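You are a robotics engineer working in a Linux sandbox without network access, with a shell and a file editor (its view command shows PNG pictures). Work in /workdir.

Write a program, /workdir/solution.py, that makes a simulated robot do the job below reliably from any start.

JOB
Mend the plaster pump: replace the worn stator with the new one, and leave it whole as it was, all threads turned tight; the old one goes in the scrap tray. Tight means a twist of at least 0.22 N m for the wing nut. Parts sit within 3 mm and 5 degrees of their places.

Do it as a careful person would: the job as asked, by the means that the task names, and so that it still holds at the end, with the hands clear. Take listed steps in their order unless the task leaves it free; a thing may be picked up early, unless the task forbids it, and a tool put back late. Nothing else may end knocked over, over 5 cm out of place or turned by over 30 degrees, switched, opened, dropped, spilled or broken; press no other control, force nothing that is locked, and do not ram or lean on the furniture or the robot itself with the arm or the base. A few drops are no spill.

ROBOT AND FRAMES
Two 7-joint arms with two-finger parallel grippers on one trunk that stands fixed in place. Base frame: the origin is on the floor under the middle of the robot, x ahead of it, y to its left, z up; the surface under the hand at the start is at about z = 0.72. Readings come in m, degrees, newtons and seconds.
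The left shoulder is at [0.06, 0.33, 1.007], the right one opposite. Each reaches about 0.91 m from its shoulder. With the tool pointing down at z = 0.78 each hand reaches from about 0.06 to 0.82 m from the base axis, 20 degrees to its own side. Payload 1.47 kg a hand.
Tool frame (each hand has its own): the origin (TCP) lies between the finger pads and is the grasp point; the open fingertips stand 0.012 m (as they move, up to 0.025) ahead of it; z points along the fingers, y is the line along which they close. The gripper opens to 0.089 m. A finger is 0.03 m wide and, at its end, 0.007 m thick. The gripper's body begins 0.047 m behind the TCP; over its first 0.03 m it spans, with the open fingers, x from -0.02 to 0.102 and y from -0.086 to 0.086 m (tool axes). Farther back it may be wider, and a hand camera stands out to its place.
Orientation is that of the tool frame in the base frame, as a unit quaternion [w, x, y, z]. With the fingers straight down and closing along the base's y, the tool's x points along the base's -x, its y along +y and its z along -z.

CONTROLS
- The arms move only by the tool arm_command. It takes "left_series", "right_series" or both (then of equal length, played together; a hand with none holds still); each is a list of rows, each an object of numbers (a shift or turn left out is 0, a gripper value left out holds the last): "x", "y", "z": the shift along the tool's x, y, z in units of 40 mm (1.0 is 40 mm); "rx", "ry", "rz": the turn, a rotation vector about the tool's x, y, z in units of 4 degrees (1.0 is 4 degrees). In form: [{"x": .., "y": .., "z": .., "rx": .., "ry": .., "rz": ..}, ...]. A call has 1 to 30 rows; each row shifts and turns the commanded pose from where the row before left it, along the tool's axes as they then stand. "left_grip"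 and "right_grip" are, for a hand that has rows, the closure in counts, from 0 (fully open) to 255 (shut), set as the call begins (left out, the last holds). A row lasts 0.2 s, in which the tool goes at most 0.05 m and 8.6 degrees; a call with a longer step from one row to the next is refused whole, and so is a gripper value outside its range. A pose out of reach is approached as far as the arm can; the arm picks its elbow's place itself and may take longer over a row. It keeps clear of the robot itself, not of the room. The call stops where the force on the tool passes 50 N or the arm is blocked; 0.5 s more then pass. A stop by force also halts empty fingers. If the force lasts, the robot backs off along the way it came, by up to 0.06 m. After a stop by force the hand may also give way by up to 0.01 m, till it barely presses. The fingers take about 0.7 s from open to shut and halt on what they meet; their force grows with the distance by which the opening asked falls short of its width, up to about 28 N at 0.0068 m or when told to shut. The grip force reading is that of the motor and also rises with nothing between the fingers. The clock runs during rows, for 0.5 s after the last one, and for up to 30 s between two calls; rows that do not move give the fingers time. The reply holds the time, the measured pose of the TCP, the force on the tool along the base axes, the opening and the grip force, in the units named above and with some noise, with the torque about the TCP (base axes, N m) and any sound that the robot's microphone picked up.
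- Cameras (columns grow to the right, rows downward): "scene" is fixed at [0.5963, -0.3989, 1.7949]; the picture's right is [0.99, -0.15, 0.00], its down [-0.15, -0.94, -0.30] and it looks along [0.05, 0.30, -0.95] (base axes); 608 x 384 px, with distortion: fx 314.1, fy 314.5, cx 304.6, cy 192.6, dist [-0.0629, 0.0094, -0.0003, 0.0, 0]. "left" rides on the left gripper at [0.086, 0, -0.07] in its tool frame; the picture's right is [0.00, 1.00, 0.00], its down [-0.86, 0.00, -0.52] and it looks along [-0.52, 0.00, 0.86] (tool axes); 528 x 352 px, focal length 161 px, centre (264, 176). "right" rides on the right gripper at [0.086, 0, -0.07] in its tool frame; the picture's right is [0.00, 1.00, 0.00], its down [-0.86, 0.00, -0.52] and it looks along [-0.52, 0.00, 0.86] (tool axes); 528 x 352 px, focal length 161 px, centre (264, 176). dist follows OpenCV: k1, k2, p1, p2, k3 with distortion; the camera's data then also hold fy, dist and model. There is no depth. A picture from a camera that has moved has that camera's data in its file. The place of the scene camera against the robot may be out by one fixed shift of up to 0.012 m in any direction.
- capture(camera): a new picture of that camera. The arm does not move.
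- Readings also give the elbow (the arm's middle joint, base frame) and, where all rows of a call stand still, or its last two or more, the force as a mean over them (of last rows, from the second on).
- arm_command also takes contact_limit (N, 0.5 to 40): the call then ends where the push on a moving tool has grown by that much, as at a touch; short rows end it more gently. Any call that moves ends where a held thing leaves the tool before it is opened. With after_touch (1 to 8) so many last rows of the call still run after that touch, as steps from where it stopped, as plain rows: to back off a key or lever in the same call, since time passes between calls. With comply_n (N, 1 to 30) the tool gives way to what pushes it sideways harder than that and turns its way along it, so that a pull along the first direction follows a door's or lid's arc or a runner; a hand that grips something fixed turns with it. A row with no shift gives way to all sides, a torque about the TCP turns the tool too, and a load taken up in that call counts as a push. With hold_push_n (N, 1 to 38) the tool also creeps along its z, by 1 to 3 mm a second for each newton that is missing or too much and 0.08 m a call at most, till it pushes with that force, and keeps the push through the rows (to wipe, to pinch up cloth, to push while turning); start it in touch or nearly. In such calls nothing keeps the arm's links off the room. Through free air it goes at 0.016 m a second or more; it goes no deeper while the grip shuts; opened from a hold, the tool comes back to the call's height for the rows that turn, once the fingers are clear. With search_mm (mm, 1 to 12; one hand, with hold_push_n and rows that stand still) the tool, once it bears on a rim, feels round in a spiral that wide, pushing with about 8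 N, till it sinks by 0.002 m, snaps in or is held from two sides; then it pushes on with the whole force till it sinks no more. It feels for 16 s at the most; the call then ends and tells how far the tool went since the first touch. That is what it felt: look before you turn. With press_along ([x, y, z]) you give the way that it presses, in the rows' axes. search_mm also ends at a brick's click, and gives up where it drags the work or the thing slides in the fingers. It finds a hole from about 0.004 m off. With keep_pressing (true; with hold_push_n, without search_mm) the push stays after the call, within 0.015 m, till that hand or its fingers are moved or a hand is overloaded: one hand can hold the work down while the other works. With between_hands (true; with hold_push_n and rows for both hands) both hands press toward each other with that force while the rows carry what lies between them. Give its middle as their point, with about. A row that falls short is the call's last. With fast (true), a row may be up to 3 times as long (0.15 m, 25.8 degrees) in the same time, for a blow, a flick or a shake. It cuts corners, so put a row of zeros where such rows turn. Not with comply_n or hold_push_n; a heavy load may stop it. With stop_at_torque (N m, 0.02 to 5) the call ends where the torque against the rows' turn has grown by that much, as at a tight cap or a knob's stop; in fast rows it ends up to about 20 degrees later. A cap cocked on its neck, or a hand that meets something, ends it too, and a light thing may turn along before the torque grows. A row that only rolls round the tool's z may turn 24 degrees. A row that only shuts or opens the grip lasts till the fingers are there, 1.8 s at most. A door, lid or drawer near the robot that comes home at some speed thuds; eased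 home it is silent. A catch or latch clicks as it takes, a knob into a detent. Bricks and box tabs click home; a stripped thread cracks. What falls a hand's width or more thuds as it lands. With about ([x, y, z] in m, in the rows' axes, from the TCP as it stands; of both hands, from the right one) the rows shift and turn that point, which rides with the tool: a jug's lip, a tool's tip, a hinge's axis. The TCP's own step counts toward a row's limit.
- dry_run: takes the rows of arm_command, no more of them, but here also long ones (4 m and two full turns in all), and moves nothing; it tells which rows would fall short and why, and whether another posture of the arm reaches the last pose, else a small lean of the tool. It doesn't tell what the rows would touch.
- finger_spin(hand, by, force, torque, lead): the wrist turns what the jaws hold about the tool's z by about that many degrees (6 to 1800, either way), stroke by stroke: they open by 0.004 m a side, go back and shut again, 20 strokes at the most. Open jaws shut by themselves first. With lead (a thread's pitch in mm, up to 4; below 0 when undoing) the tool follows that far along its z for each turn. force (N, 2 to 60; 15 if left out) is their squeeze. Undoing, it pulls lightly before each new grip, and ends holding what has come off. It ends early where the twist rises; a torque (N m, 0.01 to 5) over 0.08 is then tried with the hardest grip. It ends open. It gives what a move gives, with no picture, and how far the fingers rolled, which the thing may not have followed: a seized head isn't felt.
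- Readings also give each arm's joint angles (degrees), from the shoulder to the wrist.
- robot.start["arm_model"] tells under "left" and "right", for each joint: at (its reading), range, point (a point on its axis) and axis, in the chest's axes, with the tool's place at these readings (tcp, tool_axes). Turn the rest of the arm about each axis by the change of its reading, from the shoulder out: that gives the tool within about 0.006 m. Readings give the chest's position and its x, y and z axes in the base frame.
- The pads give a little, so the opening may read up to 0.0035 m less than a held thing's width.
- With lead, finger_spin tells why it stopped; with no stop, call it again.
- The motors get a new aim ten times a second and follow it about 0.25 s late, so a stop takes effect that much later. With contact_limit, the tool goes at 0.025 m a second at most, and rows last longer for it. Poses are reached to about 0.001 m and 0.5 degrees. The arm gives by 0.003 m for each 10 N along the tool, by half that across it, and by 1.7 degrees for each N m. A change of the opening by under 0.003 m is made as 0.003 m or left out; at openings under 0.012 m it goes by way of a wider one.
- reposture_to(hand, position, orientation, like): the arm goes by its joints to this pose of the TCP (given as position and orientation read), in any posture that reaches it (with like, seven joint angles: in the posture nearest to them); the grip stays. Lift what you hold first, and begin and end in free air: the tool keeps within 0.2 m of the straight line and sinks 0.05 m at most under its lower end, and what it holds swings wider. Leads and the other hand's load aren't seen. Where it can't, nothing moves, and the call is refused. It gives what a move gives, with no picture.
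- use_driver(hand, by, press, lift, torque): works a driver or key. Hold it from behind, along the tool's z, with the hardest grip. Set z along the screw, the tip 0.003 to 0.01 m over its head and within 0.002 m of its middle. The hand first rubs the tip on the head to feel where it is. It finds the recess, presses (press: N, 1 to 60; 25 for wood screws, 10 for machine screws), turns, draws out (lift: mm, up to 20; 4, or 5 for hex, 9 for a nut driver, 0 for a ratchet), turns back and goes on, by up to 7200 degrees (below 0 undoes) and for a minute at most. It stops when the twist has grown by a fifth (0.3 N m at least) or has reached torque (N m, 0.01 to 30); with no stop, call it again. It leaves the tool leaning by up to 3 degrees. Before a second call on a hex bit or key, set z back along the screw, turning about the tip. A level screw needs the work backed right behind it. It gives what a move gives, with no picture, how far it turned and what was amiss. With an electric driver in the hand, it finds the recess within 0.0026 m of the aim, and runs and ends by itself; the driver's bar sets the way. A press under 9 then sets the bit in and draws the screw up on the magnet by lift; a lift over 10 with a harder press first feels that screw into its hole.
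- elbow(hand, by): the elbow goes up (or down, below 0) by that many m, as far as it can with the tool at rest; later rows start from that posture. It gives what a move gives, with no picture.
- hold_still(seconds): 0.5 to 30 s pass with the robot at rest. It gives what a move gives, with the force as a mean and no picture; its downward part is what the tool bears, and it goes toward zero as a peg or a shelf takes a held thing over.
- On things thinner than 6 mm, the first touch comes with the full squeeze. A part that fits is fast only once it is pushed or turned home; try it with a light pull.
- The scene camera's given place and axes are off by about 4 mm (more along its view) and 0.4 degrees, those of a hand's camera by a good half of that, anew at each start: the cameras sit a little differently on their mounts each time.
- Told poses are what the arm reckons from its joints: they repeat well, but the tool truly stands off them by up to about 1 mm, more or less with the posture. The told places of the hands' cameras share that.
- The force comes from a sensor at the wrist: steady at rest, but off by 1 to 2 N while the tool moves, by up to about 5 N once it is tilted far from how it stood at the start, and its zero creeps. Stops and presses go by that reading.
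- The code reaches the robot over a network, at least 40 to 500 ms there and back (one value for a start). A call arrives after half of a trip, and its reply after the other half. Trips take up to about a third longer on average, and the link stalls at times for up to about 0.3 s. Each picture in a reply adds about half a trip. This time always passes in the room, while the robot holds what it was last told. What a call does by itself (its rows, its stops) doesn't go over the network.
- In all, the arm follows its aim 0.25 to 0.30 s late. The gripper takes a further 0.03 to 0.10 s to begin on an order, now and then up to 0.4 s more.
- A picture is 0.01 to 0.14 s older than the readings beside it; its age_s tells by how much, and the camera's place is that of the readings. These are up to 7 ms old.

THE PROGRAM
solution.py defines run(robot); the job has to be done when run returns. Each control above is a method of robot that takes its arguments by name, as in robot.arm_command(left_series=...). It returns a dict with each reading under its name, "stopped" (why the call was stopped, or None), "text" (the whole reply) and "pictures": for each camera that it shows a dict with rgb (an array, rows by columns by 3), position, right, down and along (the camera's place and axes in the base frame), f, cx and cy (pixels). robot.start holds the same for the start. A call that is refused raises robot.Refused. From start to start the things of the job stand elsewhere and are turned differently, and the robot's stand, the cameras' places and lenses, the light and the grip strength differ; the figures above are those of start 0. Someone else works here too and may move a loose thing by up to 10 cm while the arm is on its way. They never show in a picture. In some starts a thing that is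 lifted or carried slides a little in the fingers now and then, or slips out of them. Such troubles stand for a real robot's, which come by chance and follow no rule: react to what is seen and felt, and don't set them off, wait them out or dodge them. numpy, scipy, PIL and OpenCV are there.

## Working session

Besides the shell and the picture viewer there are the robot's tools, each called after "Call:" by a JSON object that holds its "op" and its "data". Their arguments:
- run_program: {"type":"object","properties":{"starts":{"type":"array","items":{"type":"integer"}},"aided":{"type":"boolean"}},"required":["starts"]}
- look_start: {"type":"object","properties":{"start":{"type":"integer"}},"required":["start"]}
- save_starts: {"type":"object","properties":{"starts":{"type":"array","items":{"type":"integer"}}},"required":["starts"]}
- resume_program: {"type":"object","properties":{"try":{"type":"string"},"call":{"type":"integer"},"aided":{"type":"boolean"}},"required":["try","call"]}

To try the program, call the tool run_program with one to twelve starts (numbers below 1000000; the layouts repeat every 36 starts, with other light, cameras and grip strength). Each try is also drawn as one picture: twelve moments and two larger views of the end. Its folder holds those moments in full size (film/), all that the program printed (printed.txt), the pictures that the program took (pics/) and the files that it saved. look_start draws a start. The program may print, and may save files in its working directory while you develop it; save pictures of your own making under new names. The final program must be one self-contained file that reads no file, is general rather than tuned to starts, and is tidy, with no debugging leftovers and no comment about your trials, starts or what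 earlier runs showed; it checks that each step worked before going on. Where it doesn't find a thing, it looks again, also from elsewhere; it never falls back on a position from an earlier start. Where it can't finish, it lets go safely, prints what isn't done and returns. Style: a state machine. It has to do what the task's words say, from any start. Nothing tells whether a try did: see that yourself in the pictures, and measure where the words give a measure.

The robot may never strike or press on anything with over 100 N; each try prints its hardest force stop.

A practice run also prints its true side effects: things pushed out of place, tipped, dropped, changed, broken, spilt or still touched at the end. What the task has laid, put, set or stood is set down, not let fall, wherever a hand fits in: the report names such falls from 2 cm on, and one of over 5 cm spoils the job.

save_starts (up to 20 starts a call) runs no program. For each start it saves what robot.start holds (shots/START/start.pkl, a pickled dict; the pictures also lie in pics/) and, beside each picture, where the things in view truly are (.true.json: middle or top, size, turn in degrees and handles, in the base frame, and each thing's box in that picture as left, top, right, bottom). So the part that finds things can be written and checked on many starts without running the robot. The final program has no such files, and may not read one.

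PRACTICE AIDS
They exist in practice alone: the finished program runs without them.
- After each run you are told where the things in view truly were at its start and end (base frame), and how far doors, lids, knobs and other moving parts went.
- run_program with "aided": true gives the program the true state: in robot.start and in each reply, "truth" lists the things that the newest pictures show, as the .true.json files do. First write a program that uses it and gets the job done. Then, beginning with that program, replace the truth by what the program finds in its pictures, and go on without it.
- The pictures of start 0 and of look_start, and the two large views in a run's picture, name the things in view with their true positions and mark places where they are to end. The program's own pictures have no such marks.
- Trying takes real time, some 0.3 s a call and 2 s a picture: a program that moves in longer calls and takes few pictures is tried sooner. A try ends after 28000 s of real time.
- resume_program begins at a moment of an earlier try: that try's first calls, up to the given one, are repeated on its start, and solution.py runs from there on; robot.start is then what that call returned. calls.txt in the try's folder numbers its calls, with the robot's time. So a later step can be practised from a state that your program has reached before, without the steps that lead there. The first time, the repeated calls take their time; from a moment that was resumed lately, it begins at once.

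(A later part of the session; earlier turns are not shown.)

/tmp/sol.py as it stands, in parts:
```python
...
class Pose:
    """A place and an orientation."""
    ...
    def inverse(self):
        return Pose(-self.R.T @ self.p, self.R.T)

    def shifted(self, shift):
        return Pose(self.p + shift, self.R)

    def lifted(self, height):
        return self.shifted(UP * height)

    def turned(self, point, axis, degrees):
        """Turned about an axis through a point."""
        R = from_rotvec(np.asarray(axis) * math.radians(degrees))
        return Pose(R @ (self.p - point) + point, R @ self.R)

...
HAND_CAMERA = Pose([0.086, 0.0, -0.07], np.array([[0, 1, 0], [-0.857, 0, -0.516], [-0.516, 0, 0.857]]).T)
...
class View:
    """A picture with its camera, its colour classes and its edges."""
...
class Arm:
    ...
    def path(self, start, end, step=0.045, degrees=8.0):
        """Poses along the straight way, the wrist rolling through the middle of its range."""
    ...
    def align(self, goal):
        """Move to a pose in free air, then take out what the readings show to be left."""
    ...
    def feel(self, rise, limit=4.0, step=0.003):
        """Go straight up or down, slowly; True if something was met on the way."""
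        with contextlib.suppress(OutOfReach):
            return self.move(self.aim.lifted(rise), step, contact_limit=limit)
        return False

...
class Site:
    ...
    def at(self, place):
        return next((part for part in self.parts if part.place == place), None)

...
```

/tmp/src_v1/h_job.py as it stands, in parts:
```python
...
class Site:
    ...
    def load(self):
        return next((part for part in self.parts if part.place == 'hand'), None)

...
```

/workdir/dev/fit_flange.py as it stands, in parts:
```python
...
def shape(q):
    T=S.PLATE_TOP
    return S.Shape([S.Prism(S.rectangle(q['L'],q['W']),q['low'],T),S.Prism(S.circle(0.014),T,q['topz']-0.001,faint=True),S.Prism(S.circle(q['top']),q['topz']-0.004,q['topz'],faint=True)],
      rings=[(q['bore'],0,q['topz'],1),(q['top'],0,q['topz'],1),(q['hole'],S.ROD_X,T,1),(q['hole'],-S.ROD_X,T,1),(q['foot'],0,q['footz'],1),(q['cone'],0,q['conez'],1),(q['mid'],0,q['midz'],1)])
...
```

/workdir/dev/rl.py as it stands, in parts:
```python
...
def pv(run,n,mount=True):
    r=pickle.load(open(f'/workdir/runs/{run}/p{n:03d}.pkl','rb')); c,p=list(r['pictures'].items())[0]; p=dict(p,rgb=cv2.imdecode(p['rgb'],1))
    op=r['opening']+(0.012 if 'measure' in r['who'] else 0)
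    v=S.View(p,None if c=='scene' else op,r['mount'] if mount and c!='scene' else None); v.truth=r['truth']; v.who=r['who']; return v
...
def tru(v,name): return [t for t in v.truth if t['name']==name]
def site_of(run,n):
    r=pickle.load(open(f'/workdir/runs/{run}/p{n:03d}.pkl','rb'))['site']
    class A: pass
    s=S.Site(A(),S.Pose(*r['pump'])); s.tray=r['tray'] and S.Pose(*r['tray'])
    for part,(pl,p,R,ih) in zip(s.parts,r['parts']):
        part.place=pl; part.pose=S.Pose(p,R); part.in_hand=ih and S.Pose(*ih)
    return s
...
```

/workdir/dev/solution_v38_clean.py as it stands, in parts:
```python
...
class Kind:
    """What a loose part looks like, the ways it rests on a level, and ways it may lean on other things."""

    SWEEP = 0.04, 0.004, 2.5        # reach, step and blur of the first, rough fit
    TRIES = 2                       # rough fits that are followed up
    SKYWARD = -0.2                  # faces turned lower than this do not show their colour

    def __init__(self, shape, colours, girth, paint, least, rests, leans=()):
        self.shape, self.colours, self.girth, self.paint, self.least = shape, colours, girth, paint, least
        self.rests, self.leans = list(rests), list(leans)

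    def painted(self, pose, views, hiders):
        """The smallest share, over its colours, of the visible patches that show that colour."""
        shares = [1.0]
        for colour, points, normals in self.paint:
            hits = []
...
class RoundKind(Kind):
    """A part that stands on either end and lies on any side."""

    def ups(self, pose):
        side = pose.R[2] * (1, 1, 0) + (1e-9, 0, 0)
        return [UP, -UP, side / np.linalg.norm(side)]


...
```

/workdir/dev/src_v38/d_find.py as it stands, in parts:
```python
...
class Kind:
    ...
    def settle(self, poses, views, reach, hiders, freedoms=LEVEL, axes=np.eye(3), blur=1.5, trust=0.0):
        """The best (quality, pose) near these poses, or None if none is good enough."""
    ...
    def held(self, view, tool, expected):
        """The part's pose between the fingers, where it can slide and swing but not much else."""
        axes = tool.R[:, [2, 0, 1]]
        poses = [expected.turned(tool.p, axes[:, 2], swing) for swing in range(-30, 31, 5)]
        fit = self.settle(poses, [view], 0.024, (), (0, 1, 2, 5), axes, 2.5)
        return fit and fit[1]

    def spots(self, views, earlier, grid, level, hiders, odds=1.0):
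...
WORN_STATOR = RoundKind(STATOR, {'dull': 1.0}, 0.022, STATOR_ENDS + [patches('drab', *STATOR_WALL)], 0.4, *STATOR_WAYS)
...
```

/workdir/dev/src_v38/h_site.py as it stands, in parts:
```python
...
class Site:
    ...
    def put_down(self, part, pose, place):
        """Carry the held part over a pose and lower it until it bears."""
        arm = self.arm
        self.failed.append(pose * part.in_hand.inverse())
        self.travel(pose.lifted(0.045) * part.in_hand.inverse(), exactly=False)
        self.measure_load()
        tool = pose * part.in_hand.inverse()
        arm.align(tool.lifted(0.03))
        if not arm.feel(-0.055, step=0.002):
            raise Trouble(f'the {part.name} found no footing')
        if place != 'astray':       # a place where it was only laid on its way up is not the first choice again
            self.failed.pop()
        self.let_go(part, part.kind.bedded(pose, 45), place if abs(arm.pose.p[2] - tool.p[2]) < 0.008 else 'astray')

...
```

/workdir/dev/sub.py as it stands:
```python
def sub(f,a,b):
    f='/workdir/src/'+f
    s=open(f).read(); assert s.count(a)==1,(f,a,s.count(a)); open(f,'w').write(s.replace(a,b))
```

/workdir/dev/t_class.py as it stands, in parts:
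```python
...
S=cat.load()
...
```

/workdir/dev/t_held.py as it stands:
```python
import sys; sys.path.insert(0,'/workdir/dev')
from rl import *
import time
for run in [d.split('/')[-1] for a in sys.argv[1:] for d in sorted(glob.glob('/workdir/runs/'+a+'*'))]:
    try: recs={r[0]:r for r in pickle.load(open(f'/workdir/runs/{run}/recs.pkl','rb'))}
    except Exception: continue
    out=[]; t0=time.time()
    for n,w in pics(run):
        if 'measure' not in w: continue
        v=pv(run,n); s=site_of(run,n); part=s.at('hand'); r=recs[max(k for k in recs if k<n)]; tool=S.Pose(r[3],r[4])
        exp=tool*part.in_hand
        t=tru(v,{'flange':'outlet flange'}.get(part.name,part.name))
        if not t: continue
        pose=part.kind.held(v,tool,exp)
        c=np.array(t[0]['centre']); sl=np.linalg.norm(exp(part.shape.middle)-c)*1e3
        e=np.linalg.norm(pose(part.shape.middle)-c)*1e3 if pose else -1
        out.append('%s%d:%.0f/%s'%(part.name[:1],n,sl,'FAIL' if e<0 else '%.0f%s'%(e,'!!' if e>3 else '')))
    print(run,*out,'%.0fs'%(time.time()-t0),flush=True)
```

```bash
cd /workdir; python3 - <<'E'
import sys
sys.path.insert(0,'dev')
from sub import sub
sub('d_find.py',"""        fit = self.settle(poses, [view], 0.024, (), (0, 1, 2, 5), axes, 2.5)
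        return fit and fit[1]
""","""        for slide in (0.0, 0.024):      # at the most it can hang by the fingertips
            fit = self.settle([pose.shifted(slide * axes[:, 0]) for pose in poses], [view], 0.024, (), (0, 1, 2, 5),
                              axes, 2.5)
            if fit:
                return fit[1]
        return None
""")
sub('h_site.py',"""        arm.align(tool.lifted(0.03))
        if not arm.feel(-0.055, step=0.002):
""","""        arm.align(tool.lifted(0.039))
        if not arm.feel(-0.059, step=0.002):
""")
E
python3 dev/build.py; cd dev; head -20 t_fit.py; export OMP_NUM_THREADS=1; (timeout 550 python3 t_held.py 034 031 027 026 > /tmp/h3.txt 2>&1 & timeout 550 python3 t_held.py 028 029 025 024 > /tmp/h4.txt 2>&1; wait); cat /tmp/h3.txt /tmp/h4.txt | grep -o "^[0-9_a-z]*\|[^ ]*FAIL\|[^ ]*!!\| [a-z][0-9]*:[1-9][0-9]/[0-9]*" | tr '\n' ' ' | sed 's/ 0\([23]\)/\n0\1/g' | awk 'NF>1'
cat > t_slid.py <<'E'
from t_fit import *
import json
for n in (150,152,162):
    d=json.load(open(f'/workdir/runs/035_start229/pics/{n}_right.json')); d['rgb']=cv2.imread(f'/workdir/runs/035_start229/pics/{n}_right.png')[:,:,::-1]
    v=S.View(d,0.062); tool=v.told*S.HAND_CAMERA.inverse()
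    exp=S.Pose(tool.p-S.UP*0.085); p=S.WORN_STATOR.held(v,tool,exp)
    print(n,tool.p.round(4),p and ((p.p-exp.p)*1e3).round(1),p and p.lean)
E
python3 t_slid.py
```

```text
1952 lines
import sys; sys.path.insert(0,'/workdir/dev')
from t_class import *
import time
def draw(v,items,s=4,pad=12,hiders=(),size=400):
    P=np.concatenate([v.project(p(sh.corners)) for sh,p in items]); c=(P.max(0)+P.min(0))/2; h=min(200,(P.max(0)-P.min(0)).max()/2+pad); s=size/(2*h)
    M=np.array([[s,0,size/2-s*c[0]],[0,s,size/2-s*c[1]]]); im=cv2.warpAffine(v.rgb[:,:,::-1].astype(np.uint8),M,(size,size),flags=cv2.INTER_CUBIC)
    for sh,p in items:
        i,px,n=sh.edges(p,v,hiders)
        if len(i)==0: continue
        o,ct=S.find_edges(v,px,n,1.5)
        for q,oo,cc in zip(px,o,ct): cv2.circle(im,tuple(np.rint((q*s+M[:,2])*8).astype(int)),8,(0,255,0) if cc>0.06 and abs(oo)<1 else (0,0,255),-1,cv2.LINE_AA,3)
    return im
TR={1:(0.65761,-0.21213,-45),2:(0.515,0.465,0),6:(0.69296,-0.24749,-45),23:(0.665,0.365,0)}
if __name__=='__main__':
    ims=[]
    for st,t in TR.items():
        for names in (['s0','s1','s2'],['c0','c1','c2'],['c0','c1'],['s0','s1','s2','c0','c1','c2']):
            V=[pk(f'runs/015_start{st}/{n}.pkl') for n in names]; t0=time.time()
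            sc,p=S.sweep(S.PUMP,[S.Pose.upright((t[0]+0.008,t[1]-0.011),0.72,t[2]+d) for d in (-10,-6,-2,2,6,10)],V,0.02,0.003)[0]
            m=np.zeros(6); p,q=S.refine(S.PUMP,p,V,mount=m,reaches=(6,5,4,3,2.5,2,1.5,1.5))
034_start207 n141:1/FAIL
031_start155 n206:2/FAIL f264:0/FAIL
027_start126 n142:2/FAIL
027_start131 n166:1/FAIL
027_start132 f491:2/4!! f493:4/5!!
028_start132  f218:23/2 f241:2/4!! f243:4/4!!
028_start135 n179:1/3!!
028_start140 n143:1/FAIL
028_start143 w547:5/FAIL w568:4/4!! w589:3/6!! w593:6/4!!
029_start147 f104:3/3!! w125:4/3!! n141:3/3!!
029_start149 f115:4/FAIL
024_start112  w229:26/2
024_start113 f127:1/49!! f150:2/33!!
150 [ 0.4815 -0.0383  0.9102] [ -1.7  -2.4 -34.9] 0.7637960437416775
152 [ 0.4818 -0.0383  0.8552] [ -2.   -2.6 -34.9] 1.0462138684540496
162 [ 0.4445 -0.2105  0.8524] [-10.2  -7.6 -26.3] 8.314925268627821
```

```bash
cd /workdir/dev; export OMP_NUM_THREADS=1; cat > t_h2.py <<'E'
from rl import *
ims=[]
for run,n in (('024_start113',127),('024_start113',150),('027_start132',491),('027_start132',493),('028_start135',203),('024_start112',229)):
    recs={r[0]:r for r in pickle.load(open(f'/workdir/runs/{run}/recs.pkl','rb'))}
    v=pv(run,n); s=site_of(run,n); part=s.at('hand'); r=recs[max(k for k in recs if k<n)]; tool=S.Pose(r[3],r[4]); exp=tool*part.in_hand
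    c=np.array(tru(v,{'flange':'outlet flange'}.get(part.name,part.name))[0]['centre'])
    axes=tool.R[:,[2,0,1]]; poses=[exp.turned(tool.p,axes[:,2],sw) for sw in range(-30,31,5)]
    for sl in (0,0.024):
        f=part.kind.settle([p.shifted(sl*axes[:,0]) for p in poses],[v],0.024,(),(0,1,2,5),axes,2.5)
        print(run,n,sl,f and (round(f[0],2),round(np.linalg.norm(f[1](part.shape.middle)-c)*1e3)),'o',r[5],'in hand tilt',round(part.in_hand.lean))
E
python3 t_h2.py
```

```text
024_start113 127 0 None o 0.0316 in hand tilt 69
024_start113 127 0.024 (np.float64(1.79), 49) o 0.0316 in hand tilt 69
024_start113 150 0 None o 0.0316 in hand tilt 84
024_start113 150 0.024 (np.float64(1.73), 33) o 0.0316 in hand tilt 84
027_start132 491 0 (np.float64(3.65), 4) o 0.0619 in hand tilt 1
027_start132 491 0.024 (np.float64(3.65), 4) o 0.0619 in hand tilt 1
027_start132 493 0 (np.float64(2.65), 5) o 0.0619 in hand tilt 6
027_start132 493 0.024 (np.float64(4.92), 2) o 0.0619 in hand tilt 6
028_start135 203 0 None o 0.0496 in hand tilt 0
028_start135 203 0.024 (np.float64(2.44), 2) o 0.0496 in hand tilt 0
024_start112 229 0 (np.float64(7.84), 2) o 0.0491 in hand tilt 15
024_start112 229 0.024 (np.float64(7.84), 2) o 0.0491 in hand tilt 15
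```

```bash
cd /workdir; python3 - <<'E'
import sys
sys.path.insert(0,'dev')
from sub import sub
sub('d_find.py',"""        for slide in (0.0, 0.024):      # at the most it can hang by the fingertips
            fit = self.settle([pose.shifted(slide * axes[:, 0]) for pose in poses], [view], 0.024, (), (0, 1, 2, 5),
                              axes, 2.5)
            if fit:
""","""        for slide in self.SLIDES:
            slid = [pose.shifted(slide * axes[:, 0]) for pose in poses]
            fit = self.settle(slid, [view], 0.024, (), (0, 1, 2, 5), axes, 2.5)
            if fit:
""")
sub('d_find.py',"""    SKYWARD = -0.2                  # faces turned lower than this do not show their colour
""","""    SKYWARD = -0.2                  # faces turned lower than this do not show their colour
    SLIDES = (0.0,)                 # when held, it is looked for about so far along the fingers
""")
sub('d_find.py',"""    \"\"\"A part that stands on either end and lies on any side.\"\"\"

""","""    \"\"\"A part that stands on either end and lies on any side.\"\"\"

    SLIDES = (0.0, 0.024)           # it can slide on till it hangs by the fingertips

""")
E
python3 dev/build.py; awk 'length>120' solution.py | wc -l; diff solution.py dev/solution_v38_clean.py; cd dev; export OMP_NUM_THREADS=1; python3 t_slid.py; (timeout 500 python3 t_held.py 034 031 027 026 023 > /tmp/h3.txt 2>&1 & timeout 500 python3 t_held.py 028 029 025 024 > /tmp/h4.txt 2>&1; wait); cat /tmp/h3.txt /tmp/h4.txt | grep -o "^[0-9_a-z]*\|[^ ]*FAIL\|[^ ]*!!\| [a-z][0-9]*:[1-9][0-9]/[0-9]*" | tr '\n' ' ' | sed 's/ 0\([23]\)/\n0\1/g' | awk 'NF>1'
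```

```text
1955 lines
0
618d617
<     SLIDES = (0.0,)                 # when held, it is looked for about so far along the fingers
667,672c666,667
<         for slide in self.SLIDES:
<             slid = [pose.shifted(slide * axes[:, 0]) for pose in poses]
<             fit = self.settle(slid, [view], 0.024, (), (0, 1, 2, 5), axes, 2.5)
<             if fit:
<                 return fit[1]
<         return None
---
>         fit = self.settle(poses, [view], 0.024, (), (0, 1, 2, 5), axes, 2.5)
>         return fit and fit[1]
747,748d741
<     SLIDES = (0.0, 0.024)           # it can slide on till it hangs by the fingertips
< 
1554,1555c1547,1548
<         arm.align(tool.lifted(0.039))
<         if not arm.feel(-0.059, step=0.002):
---
>         arm.align(tool.lifted(0.03))
>         if not arm.feel(-0.055, step=0.002):
150 [ 0.4815 -0.0383  0.9102] [ -1.7  -2.4 -34.9] 0.7637960437416775
152 [ 0.4818 -0.0383  0.8552] [ -2.   -2.6 -34.9] 1.0462138684540496
162 [ 0.4445 -0.2105  0.8524] [-10.2  -7.6 -26.3] 8.314925268627821
034_start207 n141:1/FAIL
031_start155 n206:2/FAIL f264:0/FAIL
027_start126 n142:2/FAIL
027_start131 n166:1/FAIL
027_start132 f491:2/4!! f493:4/5!!
023_start101  f143:32/ FAIL  f147:16/ FAIL
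028_start132  f218:23/2 f241:2/4!! f243:4/4!!
028_start135 n179:1/3!!
028_start140 n143:1/FAIL
028_start143 w547:5/FAIL w568:4/4!! w589:3/6!! w593:6/4!!
029_start147 f104:3/3!! w125:4/3!! n141:3/3!!
029_start149 f115:4/FAIL
024_start112  w229:26/2
024_start113 f127:1/FAIL f150:2/FAIL
```

Call:
{"op": "run_program", "data": {"starts": [239,240,241,242,243,244,245,246,247,248,249,250]}}

```text
start 239: the program ran to its end; ended at 926 s after 349 calls; force stops 0; side effects: none; picture: runs/037_start239/film.png
truly, at the start (base frame, m): new stator middle [0.667, 0.23, 0.77], turned -130.0 degrees; outlet flange middle [0.665, 0.365, 0.869], turned 0.0 degrees; wing nut middle [0.607, 0.365, 0.867], turned 0.0 degrees; wing nut middle [0.723, 0.365, 0.867], turned 0.0 degrees; worn stator middle [0.665, 0.365, 0.796], turned 0.0 degrees; worm scrap top [0.452, 0.355, 0.724], turned -19.0 degrees; pump leaflet middle [0.598, 0.648, 0.853], turned 2.0 degrees; scrap tray middle [0.452, 0.355, 0.737], turned -19.0 degrees
truly, at the end (base frame, m): new stator middle [0.665, 0.366, 0.796], turned -116.0 degrees; outlet flange middle [0.665, 0.365, 0.869], turned 1.0 degrees; wing nut middle [0.607, 0.365, 0.867], turned 59.0 degrees; wing nut middle [0.723, 0.365, 0.867], turned 53.0 degrees; worn stator middle [0.451, 0.359, 0.774], turned 0.0 degrees; worm scrap top [0.452, 0.355, 0.724], turned -19.0 degrees
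unscrew_nut: the part slipped out of the fingers
lift_flange: the part slipped in the fingers
nut tightened to 0.34 N m
nut tightened to 0.43 N m
nut tightened to 0.40 N m
nut tightened to 0.49 N m
the pump is mended

start 240: the program ran to its end; ended at 959 s after 342 calls; force stops 0; side effects: none; picture: runs/037_start240/film.png
truly, at the start (base frame, m): new stator middle [0.539, 0.359, 0.77], turned 114.0 degrees; outlet flange middle [0.515, 0.465, 0.869], turned 0.0 degrees; wing nut middle [0.457, 0.465, 0.867], turned 0.0 degrees; wing nut middle [0.573, 0.465, 0.867], turned 0.0 degrees; worn stator middle [0.515, 0.465, 0.796], turned 0.0 degrees; worm scrap top [0.275, 0.469, 0.724], turned -3.0 degrees; scrap tray middle [0.275, 0.469, 0.737], turned -3.0 degrees
truly, at the end (base frame, m): new stator middle [0.515, 0.465, 0.796], turned 98.0 degrees; outlet flange middle [0.515, 0.465, 0.869], turned 0.0 degrees; wing nut middle [0.457, 0.465, 0.867], turned 76.0 degrees; wing nut middle [0.573, 0.465, 0.867], turned 59.0 degrees; worn stator middle [0.287, 0.472, 0.774], turned 16.0 degrees; worm scrap top [0.275, 0.469, 0.724], turned -3.0 degrees
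start_nut: the wing nut was not caught by the fingers
nut tightened to 0.35 N m
nut tightened to 0.42 N m
nut tightened to 0.40 N m
nut tightened to 0.46 N m
the pump is mended

start 241: the program ran to its end; ended at 937 s after 339 calls; force stops 0; side effects: none; picture: runs/037_start241/film.png
truly, at the start (base frame, m): new stator middle [0.785, -0.08, 0.77], turned -2.0 degrees; outlet flange middle [0.658, -0.141, 0.869], turned -45.0 degrees; wing nut middle [0.617, -0.1, 0.867], turned -45.0 degrees; wing nut middle [0.699, -0.182, 0.867], turned -45.0 degrees; worn stator middle [0.658, -0.141, 0.796], turned -45.0 degrees; worm scrap top [0.598, 0.067, 0.724], turned -57.0 degrees; scrap tray middle [0.598, 0.067, 0.737], turned -57.0 degrees
truly, at the end (base frame, m): new stator middle [0.658, -0.141, 0.796], turned -47.0 degrees; outlet flange middle [0.658, -0.141, 0.869], turned -45.0 degrees; wing nut middle [0.617, -0.1, 0.867], turned 79.0 degrees; wing nut middle [0.699, -0.182, 0.867], turned 62.0 degrees; worn stator middle [0.597, 0.07, 0.774], turned 0.0 degrees; worm scrap top [0.598, 0.067, 0.724], turned -57.0 degrees; caulking gun trigger middle [0.405, 0.616, 0.845], turned to -0.0 degrees (shut 0.0, open 24.0)
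truly, parts that move: caulking gun trigger turns from 0 (shut) to 24 (open) degrees: -0 at the start, -0 to -0 on the way, -0 at the end
start_nut: the part slipped out of the fingers
nut tightened to 0.35 N m
nut tightened to 0.41 N m
nut tightened to 0.36 N m
nut tightened to 0.48 N m
the pump is mended

start 242: the program ran to its end; ended at 750 s after 325 calls; force stops 0; side effects: none; picture: runs/037_start242/film.png
truly, at the start (base frame, m): new stator middle [0.655, 0.031, 0.77], turned 135.0 degrees; outlet flange middle [0.615, 0.215, 0.869], turned 0.0 degrees; wing nut middle [0.557, 0.215, 0.867], turned 0.0 degrees; wing nut middle [0.673, 0.215, 0.867], turned 0.0 degrees; worn stator middle [0.615, 0.215, 0.796], turned 0.0 degrees; worm scrap top [0.392, 0.251, 0.724], turned -5.0 degrees; pump leaflet middle [0.661, 0.568, 0.853], turned -5.0 degrees; scrap tray middle [0.392, 0.251, 0.737], turned -5.0 degrees
truly, at the end (base frame, m): new stator middle [0.615, 0.216, 0.796], turned 150.0 degrees; outlet flange middle [0.615, 0.215, 0.869], turned 0.0 degrees; wing nut middle [0.557, 0.215, 0.867], turned 47.0 degrees; wing nut middle [0.673, 0.215, 0.867], turned 35.0 degrees; worn stator middle [0.392, 0.252, 0.774], turned 0.0 degrees; worm scrap top [0.392, 0.251, 0.724], turned -5.0 degrees
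nut tightened to 0.38 N m
nut tightened to 0.42 N m
nut tightened to 0.43 N m
nut tightened to 0.58 N m
the pump is mended

start 243: the program ran to its end; ended at 1100 s after 410 calls; force stops 0; side effects: none; picture: runs/037_start243/film.png
truly, at the start (base frame, m): new stator middle [0.492, 0.459, 0.77], turned -74.0 degrees; outlet flange middle [0.565, 0.365, 0.869], turned 0.0 degrees; wing nut middle [0.507, 0.365, 0.867], turned 0.0 degrees; wing nut middle [0.623, 0.365, 0.867], turned 0.0 degrees; worn stator middle [0.565, 0.365, 0.796], turned 0.0 degrees; worm scrap top [0.351, 0.344, 0.724], turned -8.0 degrees; pump leaflet middle [0.556, 0.652, 0.853], turned -6.0 degrees; scrap tray middle [0.351, 0.344, 0.737], turned -8.0 degrees
truly, at the end (base frame, m): new stator middle [0.564, 0.365, 0.796], turned 17.0 degrees; outlet flange middle [0.565, 0.366, 0.869], turned 0.0 degrees; wing nut middle [0.507, 0.365, 0.867], turned -116.0 degrees; wing nut middle [0.623, 0.365, 0.867], turned 53.0 degrees; worn stator middle [0.352, 0.344, 0.774], turned 0.0 degrees; worm scrap top [0.351, 0.344, 0.724], turned -8.0 degrees
unscrew_nut: the part slipped out of the fingers
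fit_stator: the part slipped out of the fingers
fit_stator: the part slipped out of the fingers
nut tightened to 0.35 N m
nut tightened to 0.40 N m
nut tightened to 0.39 N m
nut tightened to 0.49 N m
the pump is mended

start 244: the program ran to its end; ended at 763 s after 328 calls; force stops 0; side effects: none; picture: runs/037_start244/film.png
truly, at the start (base frame, m): new stator middle [0.75, -0.298, 0.77], turned 27.0 degrees; outlet flange middle [0.658, -0.141, 0.869], turned -45.0 degrees; wing nut middle [0.617, -0.1, 0.867], turned -45.0 degrees; wing nut middle [0.699, -0.182, 0.867], turned -45.0 degrees; worn stator middle [0.658, -0.141, 0.796], turned -45.0 degrees; worm scrap top [0.497, -0.027, 0.724], turned -41.0 degrees; scrap tray middle [0.497, -0.027, 0.737], turned -41.0 degrees
truly, at the end (base frame, m): new stator middle [0.657, -0.141, 0.796], turned -2.0 degrees; outlet flange middle [0.658, -0.14, 0.869], turned -45.0 degrees; wing nut middle [0.617, -0.1, 0.867], turned 82.0 degrees; wing nut middle [0.699, -0.182, 0.867], turned 57.0 degrees; worn stator middle [0.495, -0.025, 0.774], turned 0.0 degrees; worm scrap top [0.497, -0.027, 0.724], turned -41.0 degrees; caulking gun trigger middle [0.405, 0.616, 0.845], turned to -0.0 degrees (shut 0.0, open 24.0)
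truly, parts that move: caulking gun trigger turns from 0 (shut) to 24 (open) degrees: -0 at the start, -0 to -0 on the way, -0 at the end
nut tightened to 0.39 N m
nut tightened to 0.52 N m
nut tightened to 0.42 N m
nut tightened to 0.58 N m
the pump is mended

start 245: the program ran to its end; ended at 1056 s after 392 calls; force stops 0; side effects: none; picture: runs/037_start245/film.png
truly, at the start (base frame, m): new stator middle [0.59, -0.264, 0.77], turned 130.0 degrees; outlet flange middle [0.658, -0.141, 0.869], turned -45.0 degrees; wing nut middle [0.617, -0.1, 0.867], turned -45.0 degrees; wing nut middle [0.699, -0.182, 0.867], turned -45.0 degrees; worn stator middle [0.658, -0.141, 0.796], turned -45.0 degrees; worm scrap top [0.441, -0.071, 0.724], turned -40.0 degrees; scrap tray middle [0.441, -0.071, 0.737], turned -40.0 degrees
truly, at the end (base frame, m): new stator middle [0.657, -0.14, 0.796], turned 116.0 degrees; outlet flange middle [0.657, -0.141, 0.869], turned -45.0 degrees; wing nut middle [0.617, -0.1, 0.867], turned 87.0 degrees; wing nut middle [0.699, -0.182, 0.867], turned 55.0 degrees; worn stator middle [0.439, -0.069, 0.774], turned 20.0 degrees; worm scrap top [0.441, -0.071, 0.724], turned -40.0 degrees; caulking gun trigger middle [0.405, 0.616, 0.845], turned to -0.0 degrees (shut 0.0, open 24.0)
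truly, parts that move: caulking gun trigger turns from 0 (shut) to 24 (open) degrees: -0 at the start, -0 to -0 on the way, -0 at the end
unscrew_nut: the part slipped out of the fingers
scrap_stator: the part slipped out of the fingers
nut tightened to 0.34 N m
nut tightened to 0.45 N m
nut tightened to 0.39 N m
nut tightened to 0.55 N m
the pump is mended

start 246: the program ran to its end; ended at 871 s after 337 calls; force stops 0; side effects: none; picture: runs/037_start246/film.png
truly, at the start (base frame, m): new stator middle [0.713, -0.001, 0.77], turned 52.0 degrees; outlet flange middle [0.658, -0.141, 0.869], turned -45.0 degrees; wing nut middle [0.617, -0.1, 0.867], turned -45.0 degrees; wing nut middle [0.699, -0.182, 0.867], turned -45.0 degrees; worn stator middle [0.658, -0.141, 0.796], turned -45.0 degrees; worm scrap top [0.478, 0.001, 0.724], turned -50.0 degrees; scrap tray middle [0.478, 0.001, 0.737], turned -50.0 degrees
truly, at the end (base frame, m): new stator middle [0.657, -0.141, 0.796], turned -8.0 degrees; outlet flange middle [0.657, -0.141, 0.869], turned -44.0 degrees; wing nut middle [0.617, -0.1, 0.867], turned 91.0 degrees; wing nut middle [0.699, -0.182, 0.867], turned 53.0 degrees; worn stator middle [0.476, 0.004, 0.774], turned 15.0 degrees; worm scrap top [0.478, 0.001, 0.724], turned -50.0 degrees; caulking gun trigger middle [0.405, 0.616, 0.845], turned to -0.0 degrees (shut 0.0, open 24.0)
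truly, parts that move: caulking gun trigger turns from 0 (shut) to 24 (open) degrees: -0 at the start, -0 to -0 on the way, -0 at the end
start_nut: the wing nut was not caught by the fingers
nut tightened to 0.35 N m
nut tightened to 0.48 N m
nut tightened to 0.40 N m
nut tightened to 0.59 N m
the pump is mended

start 247: the program ran to its end; ended at 834 s after 336 calls; force stops 0; side effects: none; picture: runs/037_start247/film.png
truly, at the start (base frame, m): new stator middle [0.768, 0.107, 0.77], turned -67.0 degrees; outlet flange middle [0.615, 0.215, 0.869], turned 0.0 degrees; wing nut middle [0.557, 0.215, 0.867], turned 0.0 degrees; wing nut middle [0.673, 0.215, 0.867], turned 0.0 degrees; worn stator middle [0.615, 0.215, 0.796], turned 0.0 degrees; worm scrap top [0.408, 0.228, 0.724], turned 7.0 degrees; scrap tray middle [0.408, 0.228, 0.737], turned 7.0 degrees
truly, at the end (base frame, m): new stator middle [0.615, 0.216, 0.796], turned -67.0 degrees; outlet flange middle [0.614, 0.215, 0.869], turned -1.0 degrees; wing nut middle [0.557, 0.215, 0.867], turned 51.0 degrees; wing nut middle [0.673, 0.215, 0.867], turned -145.0 degrees; worn stator middle [0.405, 0.231, 0.774], turned 1.0 degrees; worm scrap top [0.408, 0.228, 0.724], turned 7.0 degrees
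nut tightened to 0.35 N m
nut tightened to 0.43 N m
nut tightened to 0.34 N m
nut tightened to 0.52 N m
the pump is mended

start 248: the program ran to its end; ended at 802 s after 324 calls; force stops 0; side effects: none; picture: runs/037_start248/film.png
truly, at the start (base frame, m): new stator middle [0.652, 0.305, 0.77], turned 162.0 degrees; outlet flange middle [0.615, 0.415, 0.869], turned 0.0 degrees; wing nut middle [0.557, 0.415, 0.867], turned 0.0 degrees; wing nut middle [0.673, 0.415, 0.867], turned 0.0 degrees; worn stator middle [0.615, 0.415, 0.796], turned 0.0 degrees; worm scrap top [0.376, 0.454, 0.724], turned -2.0 degrees; scrap tray middle [0.376, 0.454, 0.737], turned -2.0 degrees
truly, at the end (base frame, m): new stator middle [0.615, 0.415, 0.796], turned 161.0 degrees; outlet flange middle [0.614, 0.415, 0.869], turned -1.0 degrees; wing nut middle [0.557, 0.415, 0.867], turned 76.0 degrees; wing nut middle [0.673, 0.415, 0.867], turned 51.0 degrees; worn stator middle [0.376, 0.456, 0.774], turned 0.0 degrees; worm scrap top [0.376, 0.454, 0.724], turned -2.0 degrees
nut tightened to 0.36 N m
nut tightened to 0.43 N m
nut tightened to 0.40 N m
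nut tightened to 0.51 N m
the pump is mended

start 249: the program ran to its end; ended at 846 s after 331 calls; force stops 0; side effects: none; picture: runs/037_start249/film.png
truly, at the start (base frame, m): new stator middle [0.547, -0.189, 0.77], turned -141.0 degrees; outlet flange middle [0.658, -0.141, 0.869], turned -45.0 degrees; wing nut middle [0.617, -0.1, 0.867], turned -45.0 degrees; wing nut middle [0.699, -0.182, 0.867], turned -45.0 degrees; worn stator middle [0.658, -0.141, 0.796], turned -45.0 degrees; worm scrap top [0.51, 0.029, 0.724], turned -38.0 degrees; scrap tray middle [0.51, 0.029, 0.737], turned -38.0 degrees
truly, at the end (base frame, m): new stator middle [0.658, -0.141, 0.796], turned -172.0 degrees; outlet flange middle [0.658, -0.141, 0.869], turned -46.0 degrees; wing nut middle [0.617, -0.1, 0.867], turned 82.0 degrees; wing nut middle [0.699, -0.182, 0.867], turned 57.0 degrees; worn stator middle [0.508, 0.033, 0.774], turned 16.0 degrees; worm scrap top [0.51, 0.029, 0.724], turned -38.0 degrees; caulking gun trigger middle [0.405, 0.616, 0.845], turned to -0.0 degrees (shut 0.0, open 24.0)
truly, parts that move: caulking gun trigger turns from 0 (shut) to 24 (open) degrees: -0 at the start, -0 to -0 on the way, -0 at the end
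nut tightened to 0.38 N m
nut tightened to 0.55 N m
nut tightened to 0.40 N m
nut tightened to 0.56 N m
the pump is mended

start 250: the program ran to its end; ended at 750 s after 322 calls; force stops 0; side effects: none; picture: runs/037_start250/film.png
truly, at the start (base frame, m): new stator middle [0.741, -0.07, 0.77], turned 133.0 degrees; outlet flange middle [0.658, -0.212, 0.869], turned -45.0 degrees; wing nut middle [0.617, -0.171, 0.867], turned -45.0 degrees; wing nut middle [0.699, -0.253, 0.867], turned -45.0 degrees; worn stator middle [0.658, -0.212, 0.796], turned -45.0 degrees; worm scrap top [0.436, -0.12, 0.724], turned -29.0 degrees; scrap tray middle [0.436, -0.12, 0.737], turned -29.0 degrees
truly, at the end (base frame, m): new stator middle [0.657, -0.212, 0.796], turned 88.0 degrees; outlet flange middle [0.658, -0.212, 0.869], turned -45.0 degrees; wing nut middle [0.617, -0.171, 0.867], turned 79.0 degrees; wing nut middle [0.699, -0.253, 0.867], turned 50.0 degrees; worn stator middle [0.436, -0.118, 0.774], turned 0.0 degrees; worm scrap top [0.436, -0.12, 0.724], turned -29.0 degrees; caulking gun trigger middle [0.405, 0.545, 0.845], turned to -0.0 degrees (shut 0.0, open 24.0); caulking gun middle [0.465, 0.521, 0.846], turned -45.0 degrees
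truly, parts that move: caulking gun trigger turns from 0 (shut) to 24 (open) degrees: -0 at the start, -0 to -0 on the way, -0 at the end
nut tightened to 0.35 N m
nut tightened to 0.48 N m
nut tightened to 0.43 N m
nut tightened to 0.57 N m
the pump is mended
```

```bash
cd /workdir; cmp solution.py runs/037_start250/solution.py && echo "same file"; cp solution.py dev/solution_v39_clean.py; grep -nE "open\(|truth|pickle|import os|TODO|start [0-9]" solution.py; python3 - <<'E'
from PIL import Image
o=Image.new('RGB',(3*640,4*400))
for i,s in enumerate(range(239,251)):
    o.paste(Image.open(f'runs/037_start{s}/film.png').crop((0,600,640,1000)),((i%3)*640,(i//3)*400))
o.save('/tmp/ends.png')
E
```

```text
same file
```

View /tmp/ends.png

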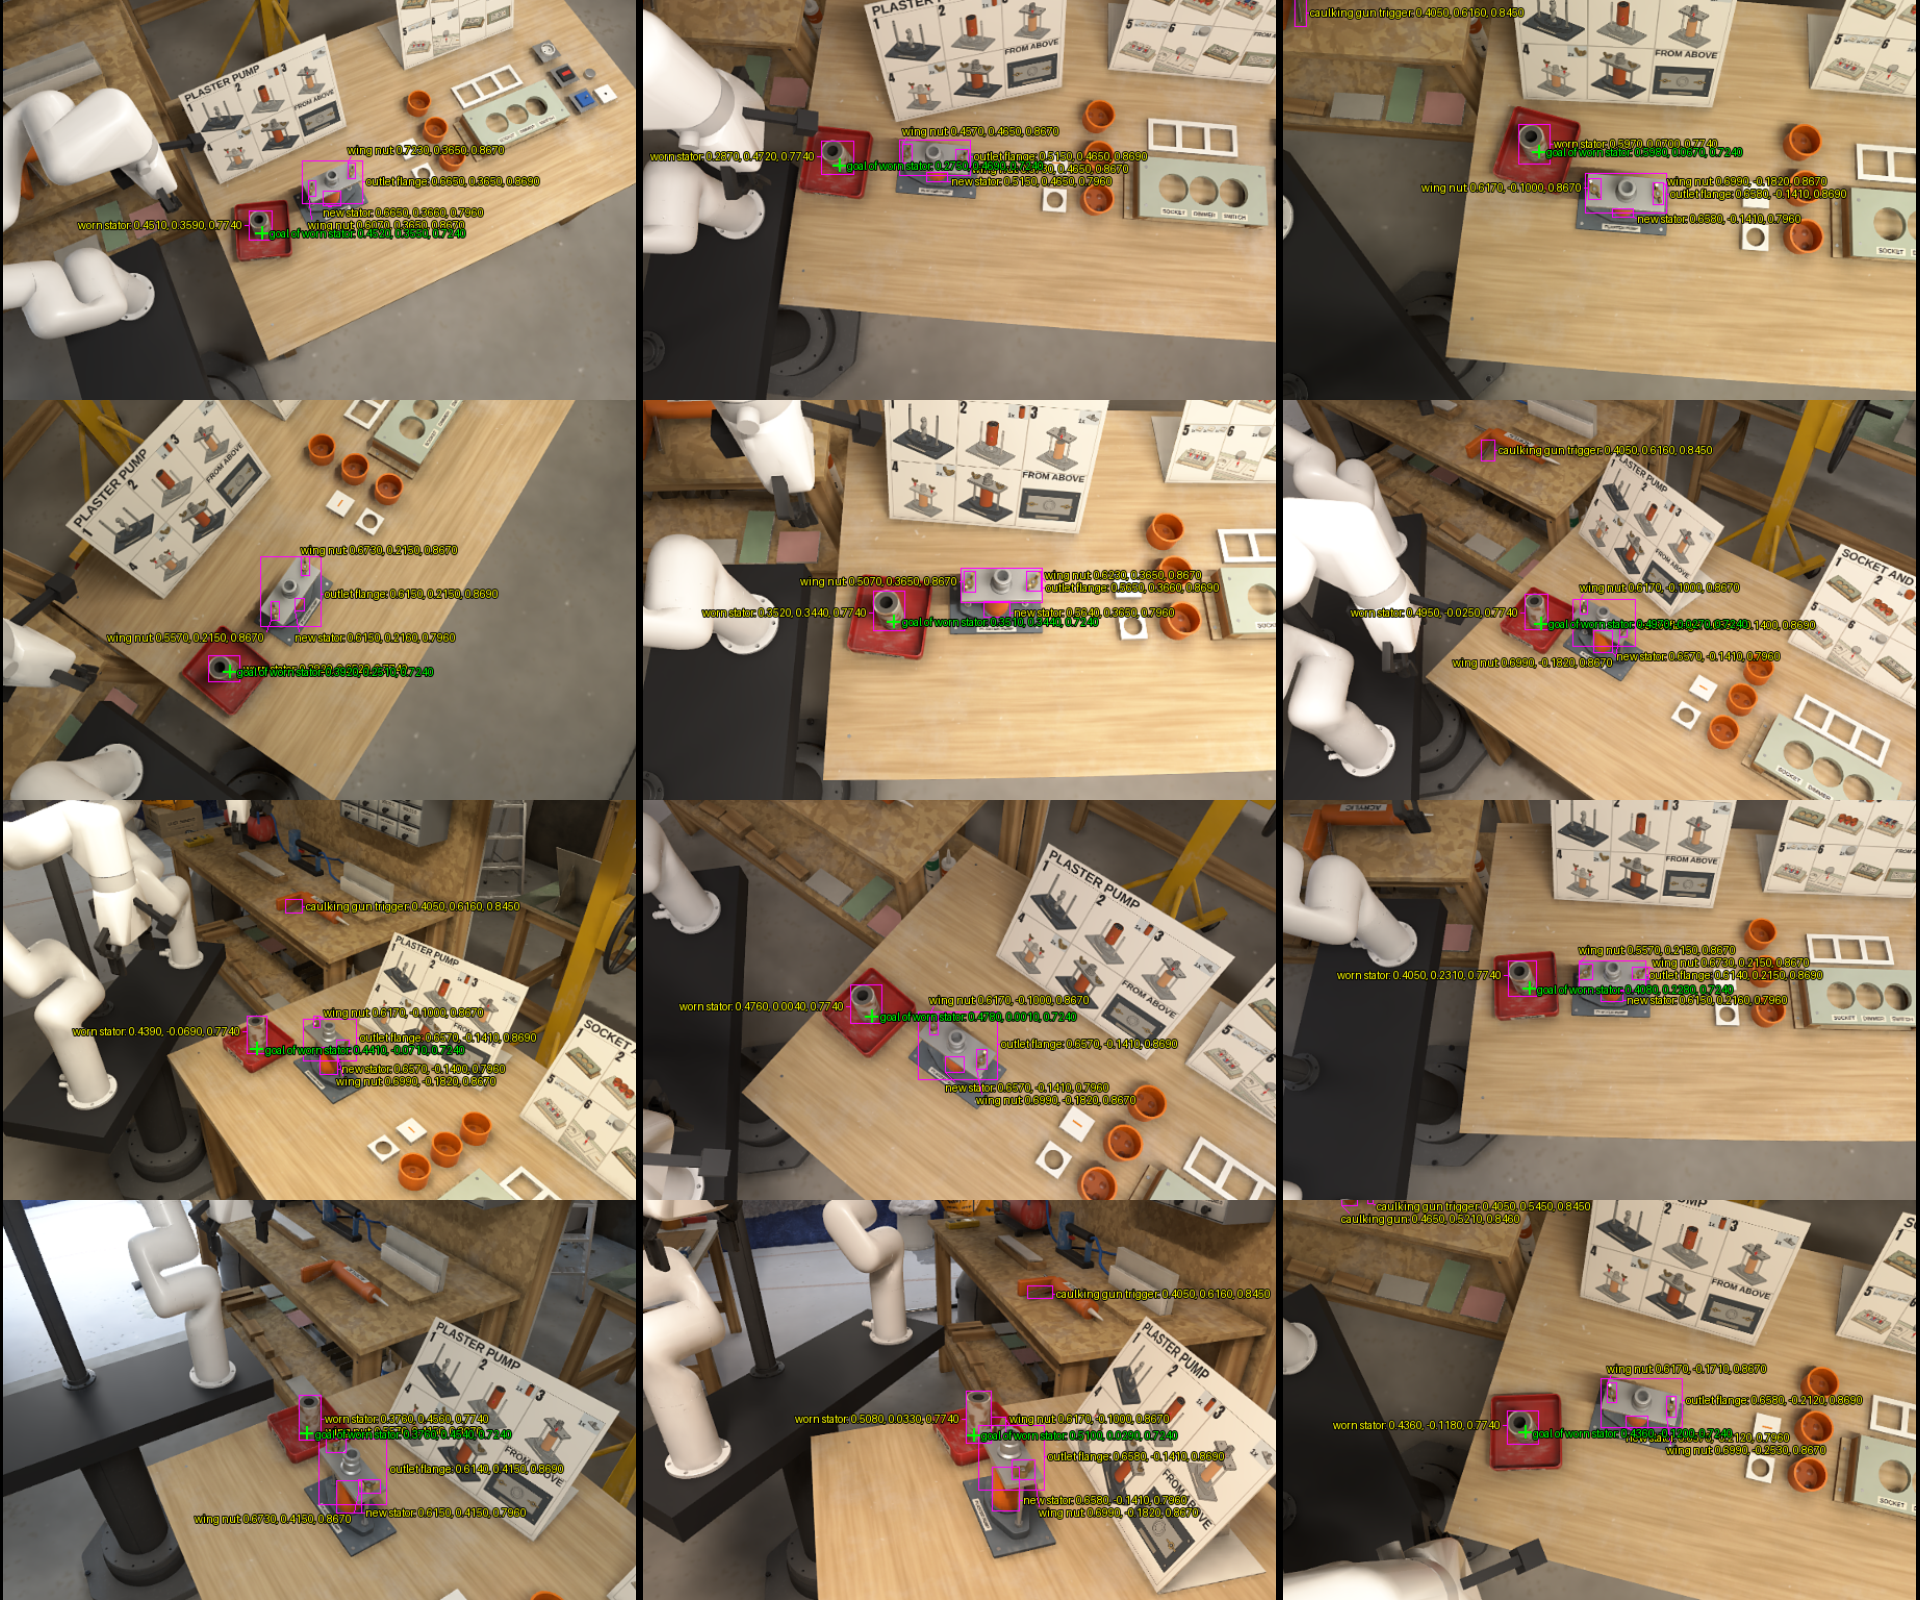

